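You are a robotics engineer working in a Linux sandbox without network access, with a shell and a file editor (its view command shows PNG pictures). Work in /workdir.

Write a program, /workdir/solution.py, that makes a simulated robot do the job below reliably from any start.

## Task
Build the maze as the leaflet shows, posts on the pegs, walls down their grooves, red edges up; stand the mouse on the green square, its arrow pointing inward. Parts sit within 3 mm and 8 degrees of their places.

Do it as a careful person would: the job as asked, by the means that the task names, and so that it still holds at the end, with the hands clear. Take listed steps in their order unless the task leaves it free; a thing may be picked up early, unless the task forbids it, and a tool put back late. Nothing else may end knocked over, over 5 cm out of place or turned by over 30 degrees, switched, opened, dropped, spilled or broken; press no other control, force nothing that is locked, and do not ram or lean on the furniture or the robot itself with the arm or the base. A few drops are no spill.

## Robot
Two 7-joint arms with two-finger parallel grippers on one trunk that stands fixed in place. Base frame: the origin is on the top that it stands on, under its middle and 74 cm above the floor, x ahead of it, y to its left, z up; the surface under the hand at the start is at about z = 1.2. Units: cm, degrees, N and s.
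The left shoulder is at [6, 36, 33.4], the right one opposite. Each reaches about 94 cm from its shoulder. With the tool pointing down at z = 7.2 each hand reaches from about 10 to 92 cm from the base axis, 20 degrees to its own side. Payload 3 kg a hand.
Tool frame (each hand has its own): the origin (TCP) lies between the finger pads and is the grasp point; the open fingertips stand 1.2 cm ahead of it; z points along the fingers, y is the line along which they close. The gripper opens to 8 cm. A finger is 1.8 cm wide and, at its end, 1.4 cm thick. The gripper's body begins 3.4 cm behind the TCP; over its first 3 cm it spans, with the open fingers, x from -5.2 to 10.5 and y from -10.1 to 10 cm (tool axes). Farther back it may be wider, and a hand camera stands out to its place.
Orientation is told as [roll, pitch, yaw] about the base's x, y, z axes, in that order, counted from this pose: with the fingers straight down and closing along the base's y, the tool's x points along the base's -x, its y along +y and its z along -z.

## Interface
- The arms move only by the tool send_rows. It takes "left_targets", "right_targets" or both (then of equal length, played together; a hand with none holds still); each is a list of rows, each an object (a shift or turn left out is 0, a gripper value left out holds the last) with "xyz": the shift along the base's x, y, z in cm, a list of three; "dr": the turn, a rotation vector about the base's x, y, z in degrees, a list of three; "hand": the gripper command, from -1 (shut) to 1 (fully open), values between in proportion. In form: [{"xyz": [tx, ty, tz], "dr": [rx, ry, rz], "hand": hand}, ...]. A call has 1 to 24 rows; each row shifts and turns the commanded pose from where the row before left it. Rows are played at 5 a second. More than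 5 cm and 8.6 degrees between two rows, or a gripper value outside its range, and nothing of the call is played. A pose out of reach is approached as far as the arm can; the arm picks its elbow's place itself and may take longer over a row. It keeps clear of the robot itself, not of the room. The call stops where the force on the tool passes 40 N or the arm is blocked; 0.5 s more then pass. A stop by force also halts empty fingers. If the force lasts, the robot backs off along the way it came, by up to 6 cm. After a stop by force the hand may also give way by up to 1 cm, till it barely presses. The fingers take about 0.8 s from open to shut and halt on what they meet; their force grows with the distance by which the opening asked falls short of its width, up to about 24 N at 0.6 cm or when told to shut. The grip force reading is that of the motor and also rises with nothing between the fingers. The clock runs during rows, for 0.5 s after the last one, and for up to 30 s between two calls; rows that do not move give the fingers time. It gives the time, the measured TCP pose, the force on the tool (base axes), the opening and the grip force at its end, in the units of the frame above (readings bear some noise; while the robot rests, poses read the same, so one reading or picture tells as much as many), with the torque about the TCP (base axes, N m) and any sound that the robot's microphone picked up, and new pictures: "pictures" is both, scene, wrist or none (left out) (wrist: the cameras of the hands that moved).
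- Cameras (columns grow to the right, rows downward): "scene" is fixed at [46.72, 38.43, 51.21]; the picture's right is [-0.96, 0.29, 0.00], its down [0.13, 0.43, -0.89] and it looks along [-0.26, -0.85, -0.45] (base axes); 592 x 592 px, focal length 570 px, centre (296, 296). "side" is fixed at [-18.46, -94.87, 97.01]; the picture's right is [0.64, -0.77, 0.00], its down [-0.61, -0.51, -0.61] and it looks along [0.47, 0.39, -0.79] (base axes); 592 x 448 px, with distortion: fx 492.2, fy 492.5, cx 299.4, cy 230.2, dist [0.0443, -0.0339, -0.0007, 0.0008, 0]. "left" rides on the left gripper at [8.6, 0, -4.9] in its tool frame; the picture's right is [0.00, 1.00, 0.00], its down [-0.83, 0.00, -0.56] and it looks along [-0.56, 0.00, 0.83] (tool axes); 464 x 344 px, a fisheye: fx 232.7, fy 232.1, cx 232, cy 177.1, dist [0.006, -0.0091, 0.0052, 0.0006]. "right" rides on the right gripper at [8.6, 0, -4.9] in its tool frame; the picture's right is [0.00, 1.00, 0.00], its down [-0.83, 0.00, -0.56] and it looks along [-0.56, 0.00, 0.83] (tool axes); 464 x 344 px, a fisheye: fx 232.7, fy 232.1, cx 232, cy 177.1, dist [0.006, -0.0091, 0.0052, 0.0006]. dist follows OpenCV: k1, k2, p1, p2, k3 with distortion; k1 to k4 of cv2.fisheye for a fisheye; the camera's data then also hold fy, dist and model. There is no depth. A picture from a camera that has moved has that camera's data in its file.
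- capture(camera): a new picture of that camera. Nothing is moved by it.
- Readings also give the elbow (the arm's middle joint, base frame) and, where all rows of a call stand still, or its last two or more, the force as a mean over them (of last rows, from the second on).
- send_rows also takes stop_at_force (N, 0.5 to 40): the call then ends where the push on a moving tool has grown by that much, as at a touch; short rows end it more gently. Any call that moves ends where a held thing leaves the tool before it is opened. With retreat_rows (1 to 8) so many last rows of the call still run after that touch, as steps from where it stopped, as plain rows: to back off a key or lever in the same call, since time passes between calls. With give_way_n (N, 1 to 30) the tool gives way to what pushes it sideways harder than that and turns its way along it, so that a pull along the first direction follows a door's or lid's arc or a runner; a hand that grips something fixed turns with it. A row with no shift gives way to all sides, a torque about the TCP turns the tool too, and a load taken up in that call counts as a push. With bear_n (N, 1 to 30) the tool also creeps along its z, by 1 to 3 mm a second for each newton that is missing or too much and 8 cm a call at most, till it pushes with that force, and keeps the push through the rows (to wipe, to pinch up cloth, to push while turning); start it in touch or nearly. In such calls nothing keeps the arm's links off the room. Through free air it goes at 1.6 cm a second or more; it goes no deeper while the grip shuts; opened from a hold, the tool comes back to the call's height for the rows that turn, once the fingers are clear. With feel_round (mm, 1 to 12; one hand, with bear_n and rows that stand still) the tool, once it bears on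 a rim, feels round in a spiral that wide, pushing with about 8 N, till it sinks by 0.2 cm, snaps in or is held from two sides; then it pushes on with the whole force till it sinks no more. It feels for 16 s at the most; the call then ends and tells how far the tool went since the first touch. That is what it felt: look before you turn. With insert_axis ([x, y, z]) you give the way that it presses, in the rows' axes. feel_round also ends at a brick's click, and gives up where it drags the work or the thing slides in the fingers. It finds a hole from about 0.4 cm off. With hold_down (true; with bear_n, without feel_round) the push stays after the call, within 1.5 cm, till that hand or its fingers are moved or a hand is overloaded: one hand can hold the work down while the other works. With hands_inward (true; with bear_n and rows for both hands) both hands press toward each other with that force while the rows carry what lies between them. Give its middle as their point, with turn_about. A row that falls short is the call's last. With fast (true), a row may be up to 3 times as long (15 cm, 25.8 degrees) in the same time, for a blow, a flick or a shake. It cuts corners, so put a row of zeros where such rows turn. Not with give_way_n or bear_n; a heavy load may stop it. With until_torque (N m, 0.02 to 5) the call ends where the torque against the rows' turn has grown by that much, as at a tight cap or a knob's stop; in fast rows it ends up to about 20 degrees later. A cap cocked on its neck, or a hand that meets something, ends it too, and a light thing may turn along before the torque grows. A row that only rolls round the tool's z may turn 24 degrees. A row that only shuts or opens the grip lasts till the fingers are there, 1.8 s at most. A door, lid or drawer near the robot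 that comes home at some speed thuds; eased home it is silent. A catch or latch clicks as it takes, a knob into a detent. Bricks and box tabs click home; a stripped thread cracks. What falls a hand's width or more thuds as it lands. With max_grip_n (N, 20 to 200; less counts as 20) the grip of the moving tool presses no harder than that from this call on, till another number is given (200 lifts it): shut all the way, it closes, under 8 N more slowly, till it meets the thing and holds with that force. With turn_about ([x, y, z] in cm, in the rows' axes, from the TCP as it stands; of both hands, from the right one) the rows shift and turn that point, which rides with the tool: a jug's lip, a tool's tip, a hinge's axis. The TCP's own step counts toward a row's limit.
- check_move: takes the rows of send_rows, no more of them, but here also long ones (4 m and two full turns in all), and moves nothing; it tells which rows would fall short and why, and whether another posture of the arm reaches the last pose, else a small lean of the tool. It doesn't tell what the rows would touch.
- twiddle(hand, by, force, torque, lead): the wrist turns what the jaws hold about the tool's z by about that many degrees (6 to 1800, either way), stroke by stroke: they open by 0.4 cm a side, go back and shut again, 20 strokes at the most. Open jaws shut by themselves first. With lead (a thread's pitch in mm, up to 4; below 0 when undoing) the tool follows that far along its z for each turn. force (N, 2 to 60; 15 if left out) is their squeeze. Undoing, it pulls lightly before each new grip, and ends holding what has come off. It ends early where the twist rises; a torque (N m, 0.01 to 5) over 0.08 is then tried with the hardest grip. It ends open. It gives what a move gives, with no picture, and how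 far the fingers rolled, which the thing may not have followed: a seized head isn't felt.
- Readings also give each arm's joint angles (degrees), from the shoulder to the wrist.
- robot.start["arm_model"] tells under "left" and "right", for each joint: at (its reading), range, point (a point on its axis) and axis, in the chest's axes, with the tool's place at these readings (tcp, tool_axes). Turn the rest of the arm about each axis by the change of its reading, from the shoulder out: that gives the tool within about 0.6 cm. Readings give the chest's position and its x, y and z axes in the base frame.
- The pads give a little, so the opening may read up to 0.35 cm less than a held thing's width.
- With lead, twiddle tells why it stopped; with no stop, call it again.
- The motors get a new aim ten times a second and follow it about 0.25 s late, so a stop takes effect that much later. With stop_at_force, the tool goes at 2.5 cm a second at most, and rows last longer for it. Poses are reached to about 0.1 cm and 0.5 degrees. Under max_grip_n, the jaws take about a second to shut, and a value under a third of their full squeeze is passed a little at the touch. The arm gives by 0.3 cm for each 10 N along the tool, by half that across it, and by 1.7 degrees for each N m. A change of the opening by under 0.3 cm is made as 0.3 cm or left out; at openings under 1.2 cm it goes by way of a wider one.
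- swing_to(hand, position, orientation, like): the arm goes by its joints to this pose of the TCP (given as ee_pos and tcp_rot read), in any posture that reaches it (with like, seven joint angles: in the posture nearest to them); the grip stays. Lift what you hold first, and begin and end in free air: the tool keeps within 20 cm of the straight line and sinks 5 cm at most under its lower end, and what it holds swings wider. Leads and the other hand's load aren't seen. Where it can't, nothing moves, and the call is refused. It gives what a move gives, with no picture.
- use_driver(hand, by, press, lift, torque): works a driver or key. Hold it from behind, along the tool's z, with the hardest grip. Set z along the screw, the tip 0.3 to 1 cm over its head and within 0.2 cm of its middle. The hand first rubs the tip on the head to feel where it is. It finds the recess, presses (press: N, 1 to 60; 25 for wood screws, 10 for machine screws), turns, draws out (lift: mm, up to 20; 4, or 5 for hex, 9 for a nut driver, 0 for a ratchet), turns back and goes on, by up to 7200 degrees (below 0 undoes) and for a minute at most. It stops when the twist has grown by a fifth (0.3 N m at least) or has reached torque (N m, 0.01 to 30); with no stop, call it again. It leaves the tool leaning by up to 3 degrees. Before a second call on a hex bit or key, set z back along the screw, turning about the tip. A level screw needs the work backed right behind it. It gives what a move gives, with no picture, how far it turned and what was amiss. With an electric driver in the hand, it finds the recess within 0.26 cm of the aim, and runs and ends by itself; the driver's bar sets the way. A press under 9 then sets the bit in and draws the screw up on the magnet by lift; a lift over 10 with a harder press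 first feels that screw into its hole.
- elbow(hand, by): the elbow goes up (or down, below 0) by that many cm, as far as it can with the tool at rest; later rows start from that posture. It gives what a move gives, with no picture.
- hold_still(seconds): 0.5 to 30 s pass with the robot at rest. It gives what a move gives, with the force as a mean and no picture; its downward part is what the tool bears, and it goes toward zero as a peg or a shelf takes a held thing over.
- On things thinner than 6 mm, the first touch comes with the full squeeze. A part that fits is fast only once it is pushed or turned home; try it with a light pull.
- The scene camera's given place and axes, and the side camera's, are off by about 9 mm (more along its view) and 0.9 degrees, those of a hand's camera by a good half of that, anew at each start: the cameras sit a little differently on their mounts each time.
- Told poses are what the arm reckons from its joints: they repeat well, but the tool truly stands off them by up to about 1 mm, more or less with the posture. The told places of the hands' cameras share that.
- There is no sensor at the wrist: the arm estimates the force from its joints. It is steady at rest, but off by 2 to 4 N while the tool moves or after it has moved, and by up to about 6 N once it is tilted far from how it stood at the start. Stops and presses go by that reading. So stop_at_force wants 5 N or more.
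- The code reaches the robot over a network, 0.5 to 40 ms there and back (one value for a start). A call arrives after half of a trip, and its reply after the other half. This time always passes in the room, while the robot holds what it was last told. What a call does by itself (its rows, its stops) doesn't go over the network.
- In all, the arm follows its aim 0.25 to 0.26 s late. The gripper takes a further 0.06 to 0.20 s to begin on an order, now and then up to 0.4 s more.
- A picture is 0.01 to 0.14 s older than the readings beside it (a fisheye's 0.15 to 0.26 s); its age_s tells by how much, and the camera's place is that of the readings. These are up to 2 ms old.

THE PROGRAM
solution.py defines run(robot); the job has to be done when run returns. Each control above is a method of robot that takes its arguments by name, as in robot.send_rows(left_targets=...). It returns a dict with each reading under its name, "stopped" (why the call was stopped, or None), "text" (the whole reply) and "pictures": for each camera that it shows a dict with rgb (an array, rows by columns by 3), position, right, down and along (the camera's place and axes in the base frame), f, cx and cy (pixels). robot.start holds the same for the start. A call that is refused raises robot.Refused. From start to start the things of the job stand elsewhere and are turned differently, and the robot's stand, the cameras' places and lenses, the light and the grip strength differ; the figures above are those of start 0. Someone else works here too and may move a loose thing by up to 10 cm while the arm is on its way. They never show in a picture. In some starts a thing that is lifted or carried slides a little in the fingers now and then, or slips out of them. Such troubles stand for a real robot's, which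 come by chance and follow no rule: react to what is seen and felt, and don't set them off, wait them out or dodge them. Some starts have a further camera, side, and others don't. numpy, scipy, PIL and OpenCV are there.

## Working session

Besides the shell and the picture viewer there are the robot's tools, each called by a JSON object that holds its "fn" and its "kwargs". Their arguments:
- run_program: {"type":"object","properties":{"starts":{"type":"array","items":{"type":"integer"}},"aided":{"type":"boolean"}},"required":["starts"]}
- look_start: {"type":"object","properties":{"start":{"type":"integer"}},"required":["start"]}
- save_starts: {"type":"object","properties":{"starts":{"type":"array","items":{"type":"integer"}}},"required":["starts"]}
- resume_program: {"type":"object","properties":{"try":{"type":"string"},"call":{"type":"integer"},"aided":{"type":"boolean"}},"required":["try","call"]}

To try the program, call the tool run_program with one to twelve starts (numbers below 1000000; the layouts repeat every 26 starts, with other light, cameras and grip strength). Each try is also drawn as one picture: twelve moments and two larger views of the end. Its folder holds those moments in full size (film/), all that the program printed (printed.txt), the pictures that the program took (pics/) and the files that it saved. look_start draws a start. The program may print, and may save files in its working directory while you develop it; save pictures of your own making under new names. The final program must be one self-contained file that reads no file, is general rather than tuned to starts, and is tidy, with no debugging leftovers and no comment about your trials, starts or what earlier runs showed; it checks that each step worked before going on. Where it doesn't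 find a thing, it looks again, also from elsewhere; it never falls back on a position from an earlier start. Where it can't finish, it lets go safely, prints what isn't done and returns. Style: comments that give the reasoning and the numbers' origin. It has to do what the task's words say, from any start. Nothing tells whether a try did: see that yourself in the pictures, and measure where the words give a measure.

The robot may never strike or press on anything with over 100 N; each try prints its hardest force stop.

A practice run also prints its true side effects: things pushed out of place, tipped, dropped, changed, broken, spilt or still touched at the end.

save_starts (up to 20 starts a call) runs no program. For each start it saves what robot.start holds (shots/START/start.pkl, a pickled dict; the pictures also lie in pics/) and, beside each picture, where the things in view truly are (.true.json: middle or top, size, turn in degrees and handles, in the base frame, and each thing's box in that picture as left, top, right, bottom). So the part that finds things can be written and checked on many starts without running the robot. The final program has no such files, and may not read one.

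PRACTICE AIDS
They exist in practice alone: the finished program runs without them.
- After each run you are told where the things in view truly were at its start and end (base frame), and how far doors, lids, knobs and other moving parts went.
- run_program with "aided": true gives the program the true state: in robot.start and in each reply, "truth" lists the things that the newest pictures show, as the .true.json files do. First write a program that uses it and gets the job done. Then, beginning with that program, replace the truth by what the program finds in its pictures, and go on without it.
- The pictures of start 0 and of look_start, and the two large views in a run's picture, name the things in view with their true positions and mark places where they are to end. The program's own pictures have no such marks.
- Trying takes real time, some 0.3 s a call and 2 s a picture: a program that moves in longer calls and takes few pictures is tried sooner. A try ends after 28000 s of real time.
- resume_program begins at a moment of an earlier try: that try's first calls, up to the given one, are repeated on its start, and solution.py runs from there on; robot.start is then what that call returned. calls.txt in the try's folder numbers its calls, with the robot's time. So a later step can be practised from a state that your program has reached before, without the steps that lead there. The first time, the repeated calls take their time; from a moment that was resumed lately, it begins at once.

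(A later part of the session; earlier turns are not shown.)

```bash
cd /workdir && wc -l src/*.py && cat src/05_dev.py src/10_geometry.py src/20_kit.py src/30_view.py
```

```text
    22 src/05_dev.py
    96 src/10_geometry.py
   198 src/20_kit.py
   174 src/30_view.py
   269 src/40_arm.py
   228 src/50_room.py
   215 src/60_sight.py
   268 src/70_survey.py
   299 src/80_plan.py
   340 src/90_work.py
  2109 total
import pickle as _pickle, time as _time #DEV
_N=[0]; _T0=_time.process_time(); _F=[] #DEV
def _out(*a): #DEV
    if not _F: _F.append(open('log.txt','w')) #DEV
    print(*a, file=_F[0], flush=True) #DEV
def note(*a): _out('  #', *a) #DEV
def log(name, arm): #DEV
    r, s = arm.reading, arm.side #DEV
    _out(f"    {r['t']:.1f} {s[0]} {name} {r[s+'_ee_pos']} {r[s+'_tcp_rot']} F{r[s+'_wrist_force']} w{r[s+'_grip_width']} g{r[s+'_finger_force']} j{[round(x) for x in r[s+'_joint angles']]}", ('STOP ' + r['stopped'][:230]) if r['stopped'] else '') #DEV
    if any(w in r['text'] for w in ('thud', 'click', 'crack', 'microphone', 'sound', 'heard')): _out('    TEXT', r['text'][-300:].replace('\n', ' | '), [k for k in r if 'right' not in k and 'left' not in k]) #DEV
def keep(view, picture, arm): #DEV
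    _N[0] += 1 #DEV
    _pickle.dump({'pic': picture, 'tool': view.tool, 'mount': view.mount, 'opening': view.opening, 'side': arm.side, 'held': arm.held and (arm.held.kind, arm.held.frame), 'reading': {k: v for k, v in arm.reading.items() if k != 'pictures'}}, open(f'v{_N[0]:03d}.pkl', 'wb')) #DEV
    _out(f'  # view v{_N[0]:03d} cpu {_time.process_time()-_T0:.0f}') #DEV
def dump(name, *a): #DEV
    _pickle.dump([[{'pic': {'rgb': v.rgb, 'f': v.focal[0], 'fy': v.focal[1], 'cx': v.centre[0], 'cy': v.centre[1], 'dist': list(v.lens[-2::-1])}, 'tool': v.tool, 'mount': v.mount, 'opening': v.opening} for v in a[0]], *a[1:]], open(f'{name}{_N[0]:03d}.pkl', 'wb')) #DEV
import faulthandler as _fh, signal as _sig #DEV
_W=open('watchdog.txt','w') if __name__!='devlib' else None #DEV
_fh.dump_traceback_later(5400, exit=True, file=_W) #DEV
def _cpu(*a): raise RuntimeError('cpu watchdog') #DEV
try: _sig.signal(_sig.SIGPROF,_cpu); _sig.setitimer(_sig.ITIMER_PROF,2000) #DEV
except Exception as _e: print('no cpu watchdog',_e) #DEV
import contextlib
import functools
import itertools

import cv2
import numpy as np
from scipy.optimize import least_squares
from scipy.spatial.transform import Rotation


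# ---------------------------------------------------------------------------
# Poses: 4 x 4 matrices; lengths in cm, angles in degrees
# ---------------------------------------------------------------------------

def pose(rotation=np.eye(3), place=(0, 0, 0)):
    matrix = np.eye(4)
    matrix[:3, :3], matrix[:3, 3] = rotation, place
    return matrix


def shift(x=0.0, y=0.0, z=0.0):
    return pose(place=(x, y, z))


def turn(axis, angle):
    return pose(Rotation.from_euler(axis, angle, degrees=True).as_matrix())


def inv(matrix):
    return pose(matrix[:3, :3].T, -matrix[:3, :3].T @ matrix[:3, 3])


def apply(matrix, points):
    return np.asarray(points, float) @ matrix[:3, :3].T + matrix[:3, 3]


def twist(six):
    """The pose of a shift (3 numbers) and a rotation vector (3 numbers)."""
    return pose(Rotation.from_rotvec(six[3:], degrees=True).as_matrix(), six[:3])


def untwist(matrix):
    return np.r_[matrix[:3, 3], Rotation.from_matrix(matrix[:3, :3]).as_rotvec(degrees=True)]


def angle_between(first, second):
    return norm(untwist(inv(first) @ second)[3:])


def flat(x, y, yaw, z=0.0):
    """An upright pose."""
    return shift(x, y, z) @ turn('z', yaw)


def yaw_of(matrix):
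    return np.degrees(np.arctan2(matrix[1, 0], matrix[0, 0]))


def norm(vector):
    return np.linalg.norm(vector, axis=-1)


def apart(first, second):
    """The level distance between two poses."""
    return norm(first[:2, 3] - second[:2, 3])


DOWN = pose(np.diag([-1.0, 1.0, -1.0]))  # the tool at roll = pitch = yaw = 0


class Boxes:
    """A set of boxes, each given as (pose, lowest corner, highest corner)."""

    def __init__(self, boxes):
        self.list = list(boxes)
        frames = [inv(frame @ pose(place=np.add(low, high) / 2)) for frame, low, high in self.list]
        self.frames = np.reshape(frames, (-1, 4, 4))
        self.half = np.reshape([np.subtract(high, low) / 2 for _, low, high in self.list], (-1, 3))

    def _local(self, points):
        stacked = points @ self.frames[:, :3, :3].reshape(-1, 3).T
        return stacked.reshape(points.shape[:-1] + (len(self.list), 3)) + self.frames[:, :3, 3]

    def distance(self, points):
        """From each point to the nearest box (below 0 inside one)."""
        beyond = np.abs(self._local(points)) - self.half
        signed = norm(np.maximum(beyond, 0)) + np.minimum(beyond.max(-1), 0)
        return signed.min(-1, initial=np.inf)

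    def hide(self, eye, points, grow):
        """Which points lie behind a box; a box that holds the point itself does not count."""
        start, end, half = self._local(eye), self._local(points), self.half + grow
        with np.errstate(divide='ignore', invalid='ignore'):
            first, second = (-half - start) / (end - start), (half - start) / (end - start)
        enter, leave = np.minimum(first, second).max(-1), np.maximum(first, second).min(-1)
        return ((enter < leave) & (leave > 0) & (leave < 1)).any(-1)


# ---------------------------------------------------------------------------
# The kit, as measured in calibrated close-ups
# ---------------------------------------------------------------------------
# A part's frame lies in the middle of its foot, z up, x along a wall or along
# the mouse's arrow. The board's frame lies on the table under its middle, with
# x away from the open side.

PITCH = 9.6       # from peg to peg
FLOOR = 1.2       # the board's top over the table
HEIGHT = 3.6      # of posts and walls
PEG = (0.25, 2.2)  # half width, height
CAP = 0.16        # how far the red reaches down the sides
HALF = {'post': (0.8, 0.8), 'wall': (4.25, 0.5), 'mouse': (2.85, 2.3)}  # with tongues and wheels
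TALL = {'post': HEIGHT, 'wall': HEIGHT, 'mouse': 2.1}
WALL_BODY = 3.9   # half length of a wall without its tongues
SQUARE = 3.9      # half side of the green and of the chequered square
# The block between the mouse's wheels bears a white label with the arrow.
BLOCK_AT, BLOCK_HALF = -1.47, 1.18
ARROW = [(-2.25, -0.25), (-1.65, -0.25), (-1.65, -0.72), (-0.8, 0), (-1.65, 0.72), (-1.65, 0.25), (-2.25, 0.25)]
ALIKE = {'post': (0, 90, 180, 270), 'wall': (0, 180), 'mouse': (0,)}  # turns that change nothing

# The leaflet's steps 2 to 6. A node is (column, row), counted as in its plan
# "from above": column 0 to 4 from the left, row 0 to 3 from the open side.
LEAFLET = [
    [('post', (column, row)) for row in (2, 1) for column in (1, 2, 3)],
    [('wall', (3, 2), (3, 3)), ('wall', (2, 2), (3, 2)), ('wall', (2, 1), (2, 2))],
    [('wall', (1, 1), (1, 2)), ('wall', (1, 0), (1, 1)), ('wall', (3, 1), (4, 1))],
    [('wall', (1, 0), (2, 0)), ('wall', (2, 0), (3, 0)), ('wall', (3, 0), (4, 0))],
    [('mouse', (0.5, 0.5))],
]
# What its step 1 shows as standing already: the rim's posts and three of its sides.
RIM = ([('post', (column, row)) for column in range(5) for row in range(4)
        if column in (0, 4) or row in (0, 3)]
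       + [('wall', (column, 3), (column + 1, 3)) for column in range(4)]
       + [('wall', (column, row), (column, row + 1)) for column in (0, 4) for row in range(3)])
GREEN_CELL, CHEQUERED_CELL = (0.5, 0.5), (3.5, 2.5)


def node(column, row):
    return np.array([(row - 1.5) * PITCH, (2 - column) * PITCH, FLOOR])


def seat(slot):
    """Where the part of a slot stands, in the board's frame."""
    ends = [node(*end) for end in slot[1:]]
    along = ends[-1] - ends[0]
    return pose(place=np.mean(ends, 0)) @ turn('z', np.degrees(np.arctan2(along[1], along[0])))


def box_of(kind, frame):
    half_x, half_y = HALF[kind]
    return frame, (-half_x, -half_y, 0), (half_x, half_y, TALL[kind])


def solids(kind, frame):
    """A part as boxes; the mouse's are its circuit board with the chips, and its block with the wheels."""
    if kind != 'mouse':
        return [box_of(kind, frame)]
    half_x, half_y = HALF[kind]
    return [(frame, (-half_x, -2, 0), (half_x, 2, 0.7)),
            (frame, (BLOCK_AT - BLOCK_HALF, -half_y, 0), (BLOCK_AT + BLOCK_HALF, half_y, TALL[kind]))]


def cloud(kind):
    """Points about 0.25 cm apart all through a part."""
    return np.vstack([list(itertools.product(*(np.linspace(a, b, int((b - a) / 0.25) + 2) for a, b in zip(low, high))))
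                      for _, low, high in solids(kind, np.eye(4))])


CLOUD = {kind: cloud(kind) for kind in HALF}
X, Y, Z, NONE = *np.eye(3), np.zeros(3)


def middle_of(kind, frame):
    return apply(frame, TALL[kind] / 2 * Z)


def nearest_alike(kind, frame, other):
    """Of the poses in which a part looks as it does at frame, the one turned least from other."""
    return min((frame @ turn('z', angle) for angle in ALIKE[kind]), key=lambda each: angle_between(each, other))


def laid_flat(kind, frame, floor=0.0):
    """The nearest pose in which a part rests squarely on a floor; a wall does not stand on its tongue."""
    normals = [sign * axis for axis in (X, Y, Z)[kind == 'wall':] for sign in (1, -1)]
    up = max((frame[:3, :3] @ normal for normal in normals), key=lambda normal: normal[2])
    level = pose(Rotation.align_vectors([Z], [up])[0].as_matrix() @ frame[:3, :3])
    x, y, _ = middle_of(kind, frame) - middle_of(kind, level)
    return shift(x, y, floor - apply(level, CLOUD[kind])[:, 2].min()) @ level


# What falls across an edge: redness, green or yellow, whiteness; or the shade changes either way.
RED, PRINT, PALE, SHADE = range(4)
EDGE = np.dtype([('point', float, 3), ('along', float, 3), ('out', float, 3),
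                 ('front', float, 3), ('back', float, 3), ('channel', int)])


def edge(middle, along, offsets, out, front, back, channel):
    """Samples of an edge. The channel's value falls toward out; the edge shows
    where the face with normal front looks at the camera and back does not."""
    return np.array([(middle + offset * along, along, out, front, back, channel)
                     for offset in offsets], EDGE)


def moved(edges, frame):
    result = edges.copy()
    result['point'] = apply(frame, edges['point'])
    for field in ('along', 'out', 'front', 'back'):
        result[field] = edges[field] @ frame[:3, :3].T
    return result


def sides(kind):
    """A part's four sides: normal, direction, distance, and where to sample
    them, clear of the corners, the grooves and the tongues."""
    for sign in (1, -1):
        if kind == 'post':
            legs = (-0.62, -0.5, -0.38, 0.38, 0.5, 0.62)
            yield sign * X, Y, HALF[kind][0], legs
            yield sign * Y, X, HALF[kind][1], legs
        else:
            yield sign * X, Y, WALL_BODY, (-0.36, -0.3, 0.3, 0.36)
            yield sign * Y, X, HALF[kind][1], np.linspace(-3.6, 3.6, 13)


def cap_edges(kind):
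    """The outline of a part's red cap."""
    edges = []
    for normal, along, reach, offsets in sides(kind):
        top = normal * reach + HEIGHT * Z
        edges.append(edge(top, along, offsets, normal + Z, Z, normal, RED))
        edges.append(edge(top - CAP * Z, along, offsets, normal - Z, normal, NONE, RED))
    return np.concatenate(edges)


def body_edges(kind):
    """The outline of a part's white body: its foot and its upright corners."""
    edges = []
    for normal, along, reach, offsets in sides(kind):
        edges.append(edge(normal * reach, along, offsets, normal - Z, normal, NONE, PALE))
        width = WALL_BODY if kind == 'wall' and along is X else HALF[kind][1]
        for side in (along, -along):
            edges.append(edge(normal * reach + side * width, Z, np.linspace(0.3, 3.0, 7),
                              normal + side, normal, side, PALE))
    return np.concatenate(edges)


def shade_edges(kind):
    """The same edges for a part that lies anyhow: they show as soon as one of their two faces does."""
    edges = body_edges(kind)
    edges['channel'] = SHADE
    foot = edges[edges['back'].any(1) == 0]
    foot['front'], foot['back'] = -Z, foot['front'].copy()
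    edges['back'][edges['front'][:, 1] != 0] = NONE
    return np.concatenate([edges, foot])


def square_edges(middle, half, count, channel=PRINT):
    offsets = np.linspace(0.3 - half, half - 0.3, count)
    return [edge(middle + out * half, np.cross(Z, out), offsets, out, Z, NONE, channel)
            for out in (X, -X, Y, -Y)]


def label_edges():
    """The outlines of the mouse's label and of its arrow."""
    top = TALL['mouse'] * Z
    edges = square_edges(BLOCK_AT * X + top, BLOCK_HALF, 7, PALE)
    corners = np.c_[ARROW, np.zeros(len(ARROW))] + top
    for first, second in zip(corners, np.roll(corners, -1, 0)):
        length = norm(second - first)
        along = (second - first) / length
        offsets = (-0.2, 0, 0.2) if length > 1 else (0,)
        edges.append(edge((first + second) / 2, along, offsets, np.cross(along, Z), Z, NONE, RED))
    return np.concatenate(edges)


def board_edges():
    """The edges that are fixed to the board: the rim's caps and the printed squares."""
    edges = []
    for slot in RIM:
        cap = moved(cap_edges(slot[0]), seat(slot))
        neighbours = Boxes(box_of(other[0], seat(other)) for other in RIM if other != slot)
        edges.append(cap[neighbours.distance(cap['point']) > 0.11])
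    edges += square_edges(node(*GREEN_CELL), SQUARE, 12)
    for i, j in itertools.product(range(4), repeat=2):
        if (i + j) % 2 == 0:
            middle = node(*CHEQUERED_CELL) + np.array([i - 1.5, j - 1.5, 0]) * SQUARE / 2
            edges += square_edges(middle, SQUARE / 4, 3)
    return np.concatenate(edges)


TOP_EDGES = {'post': cap_edges('post'), 'wall': cap_edges('wall'), 'mouse': label_edges()}
ALL_EDGES = {kind: top if kind == 'mouse' else np.concatenate([top, body_edges(kind)])
             for kind, top in TOP_EDGES.items()}
FALLEN_EDGES = {kind: np.concatenate([TOP_EDGES[kind], shade_edges(kind)]) for kind in ('post', 'wall')}
BOARD_EDGES = board_edges()


# ---------------------------------------------------------------------------
# Pictures of a hand's camera, and fitting edges to them
# ---------------------------------------------------------------------------

def camera_pose(picture):
    axes = np.array([picture['right'], picture['down'], picture['along']]).T
    return pose(Rotation.from_matrix(axes).as_matrix(), picture['position'])


def tint(rgb):
    """A channel that is 0 on wood and on all greys, high on red, low on green and yellow.

    Wood and greys span a plane in colour space, about 1.12 R - 2 G + 0.91 B = 0.
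    It is fitted anew to follow the colour cast, and held near that by a weak pull."""
    usual = np.array([1.12, -2.0, 0.91]) / norm(np.array([1.12, -2.0, 0.91]))
    colours, normal = rgb[::3, ::3].reshape(-1, 3).astype(float), usual
    for _ in range(6):
        weight = 1 / (1 + (colours @ normal / 2.5) ** 2) ** 2
        moment = (colours.T * weight) @ colours + 2e4 * (np.eye(3) - np.outer(usual, usual))
        normal = np.linalg.eigh(moment)[1][:, 0]
    return (rgb @ (normal * -2 / normal[1])).astype(np.float32)


def finger_boxes(tool, opening):
    """The fingers thicken from 1.4 cm at the pad to 2.6 cm at the root."""
    return [(tool @ turn('z', side), (-1.0, opening / 2, low), (1.0, opening / 2 + thick, high))
            for side in (0, 180) for low, high, thick in ((-0.6, 1.2, 1.4), (-3.4, -0.6, 2.6))]


class View:
    """A fisheye picture with the pose of the tool that took it."""

    def __init__(self, picture, tool, mount, opening):
        self.rgb, self.tool, self.mount, self.opening = picture['rgb'], tool, mount, opening
        self.focal = np.array([picture['f'], picture['fy']])
        self.centre = np.array([picture['cx'], picture['cy']])
        self.lens = np.r_[picture['dist'][::-1], 1]
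        self.colours = cv2.GaussianBlur(self.rgb, (0, 0), 0.8).astype(float).transpose(2, 0, 1)
        red = tint(self.rgb)
        blue = self.rgb[..., 2].astype(np.float32)
        self.channels = {RED: red, PRINT: -red, PALE: blue, SHADE: blue}
        # Even small, blurred caps reach 30 in that channel; wood and blue stay under 12.
        self.reds = (cv2.GaussianBlur(red, (0, 0), 0.8) > 20).astype(np.uint8)
        # The image circle leaves the corners black.
        self.lit = cv2.erode(cv2.morphologyEx((self.rgb.max(2) > 6).astype(np.uint8), cv2.MORPH_CLOSE,
                                              np.ones((9, 9))), np.ones((7, 7)))

    @property
    def camera(self):
        return self.tool @ self.mount

    def pixels(self, points):
        """Where points, given in the camera's frame, show."""
        across = np.hypot(points[..., 0], points[..., 1]) + 1e-12
        angle = np.arctan2(across, points[..., 2])
        bent = angle * np.polyval(self.lens, np.minimum(angle, 1.3) ** 2) / across
        return points[..., :2] * bent[..., None] * self.focal + self.centre

    def scale(self, frame):
        """Pixels to the cm at a thing."""
        return self.focal[0] / norm(frame[:3, 3] - self.camera[:3, 3])

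    def project(self, points):
        return self.pixels(apply(inv(self.camera), points))

    def onto(self, pixels, height):
        """Where the rays of these pixels meet a level plane."""
        bent = (np.asarray(pixels) - self.centre) / self.focal
        radius = angle = norm(bent) + 1e-12
        for _ in range(4):
            angle = radius / np.polyval(self.lens, np.minimum(angle, 1.3) ** 2)
        rays = np.concatenate([bent * (np.sin(angle) / radius)[..., None], np.cos(angle)[..., None]], -1)
        rays, eye = rays @ self.camera[:3, :3].T, self.camera[:3, 3]
        return eye + rays * ((height - eye[2]) / np.minimum(rays[..., 2:], -1e-3))

    def patches(self, mask, height):
        """The connected patches of a mask, laid on a level plane: for each its
        pose (x along its length), its length and its width."""
        _, labels, stats, _ = cv2.connectedComponentsWithStats(mask.astype(np.uint8) & self.lit)
        for label in np.flatnonzero(stats[1:, cv2.CC_STAT_AREA] >= 8) + 1:
            points = self.onto(np.argwhere(labels == label)[:, ::-1], height)[:, :2]
            (x, y), (length, width), yaw = cv2.minAreaRect(points.astype(np.float32))
            yield flat(x, y, yaw + 90 * (width > length)), max(length, width), min(length, width)

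    @staticmethod
    def sample(image, pixels):
        pixels = pixels.astype(np.float32)
        return cv2.remap(image, pixels[..., 0], pixels[..., 1], cv2.INTER_LINEAR)

    def fingers(self):
        return finger_boxes(self.tool, self.opening)

    def shows(self, points, blockers):
        """Which points lie within the picture with nothing before them."""
        seen = apply(inv(self.camera), points)
        inside = (seen[:, 2] > 0) & (self.sample(self.lit, self.pixels(seen)[None])[0] > 0)
        return inside & ~Boxes(self.fingers() + list(blockers)).hide(self.camera[:3, 3], points, 0.12)

    def covered(self, pixels, boxes, grow):
        """Which of these pixels show one of the boxes."""
        result, ends = np.zeros(len(pixels), bool), self.onto(pixels, -1)
        for box in boxes:
            result |= Boxes([box]).hide(self.camera[:3, 3], ends, grow)
        return result

    def trace(self, edges, frame, reach, blockers=()):
        """Looks for the edges of a thing at frame, up to reach pixels to either side.

        Returns the samples found, as (points in the thing's frame, pixels, normals
        in the picture), and how many should have shown."""
        to_camera = inv(self.camera) @ frame
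        seen = moved(edges, to_camera)
        points = seen['point']
        # A white face seen edge on, within 7 degrees, is too thin to show.
        grazing = 0.12 * norm(points) * (edges['channel'] >= PALE)
        keep = ((points * seen['front']).sum(1) < -grazing) & ((points * seen['back']).sum(1) >= 0)
        keep &= self.shows(apply(frame, edges['point']), blockers)
        at = self.pixels(points)
        along = self.pixels(points + 0.01 * seen['along']) - at
        normal = np.c_[-along[:, 1], along[:, 0]] / (norm(along)[:, None] + 1e-12)
        normal *= np.sign(((self.pixels(points + 0.01 * seen['out']) - at) * normal).sum(1))[:, None]
        steps = np.arange(-reach - 2, reach + 2.01, 0.25)
        lines = at[:, None] + steps[:, None] * normal[:, None]
        keep &= self.sample(self.lit, lines).all(1)
        if not keep.any():
            return (np.zeros((0, 3)), np.zeros((0, 2)), np.zeros((0, 2))), 0
        edges, at, normal, lines = edges[keep], at[keep], normal[keep], lines[keep]
        channel = edges['channel'][:, None]
        change = np.diff(np.choose(channel, [self.sample(image, lines) for image in self.channels.values()]))
        # The steepest fall, nearer ones preferred; then the centre of the fall round it.
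        fall, middles = np.where(channel == SHADE, np.abs(change), np.maximum(-change, 0)), (steps[1:] + steps[:-1]) / 2
        smooth = cv2.GaussianBlur(fall, (9, 1), 2) * np.exp(-0.5 * (middles / reach) ** 2)
        found = middles[np.where(np.abs(middles) <= reach, smooth, 0).argmax(1)]
        for _ in range(3):
            weight = fall * np.clip(4.5 - 2 * np.abs(middles - found[:, None]), 0, 1)
            found = (weight * middles).sum(1) / (weight.sum(1) + 1e-6)
        # The grain is under 2 grey levels; the kit's edges fall by 30 and more.
        good = (weight.sum(1) > 16) & (np.abs(found) < reach)
        return (edges['point'][good], (at + found[:, None] * normal)[good], normal[good]), len(edges)

    def misses(self, traced, to_camera):
        """By how many pixels the traced samples miss, with the thing at this pose in the camera's frame."""
        points, pixels, normals = traced
        return ((self.pixels(apply(to_camera, points)) - pixels) * normals).sum(1)


def solve(misses, start, spread, scale):
    """Robust least squares: misses(x) in pixels, good to about scale; x is
    expected within spread of 0."""
    x, spread = np.array(start, float), np.asarray(spread, float)
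    for _ in range(5):
        miss = misses(x)
        slope = np.array([(misses(x + step) - miss) / 1e-3 for step in np.eye(len(x)) * 1e-3])
        weight = 1 / (1 + (miss / scale) ** 2) ** 2 / scale ** 2
        x -= np.linalg.solve((slope * weight) @ slope.T + np.diag(spread ** -2.0),
                             (slope * weight) @ miss + x / spread ** 2)
    return x


def fit(views, edges, frame, spread, reaches, blockers=()):
    """Moves a thing from frame, by about spread at the most along and about its
    own axes, till its edges meet the pictures'. Returns its pose and the share
    of the edge samples that then lie within 0.7 pixels."""
    def misses(x):
        return np.concatenate([view.misses(traced, inv(view.camera) @ frame @ twist(x))
                               for view, (traced, _) in zip(views, traces)])

    x = np.zeros(6)
    for reach in reaches:
        traces = [view.trace(edges, frame @ twist(x), reach, blockers) for view in views]
        x = solve(misses, x, spread, max(0.4, reach / 2.5))
    return frame @ twist(x), (np.abs(misses(x)) < 0.7).sum() / max(sum(due for _, due in traces), 8)
```

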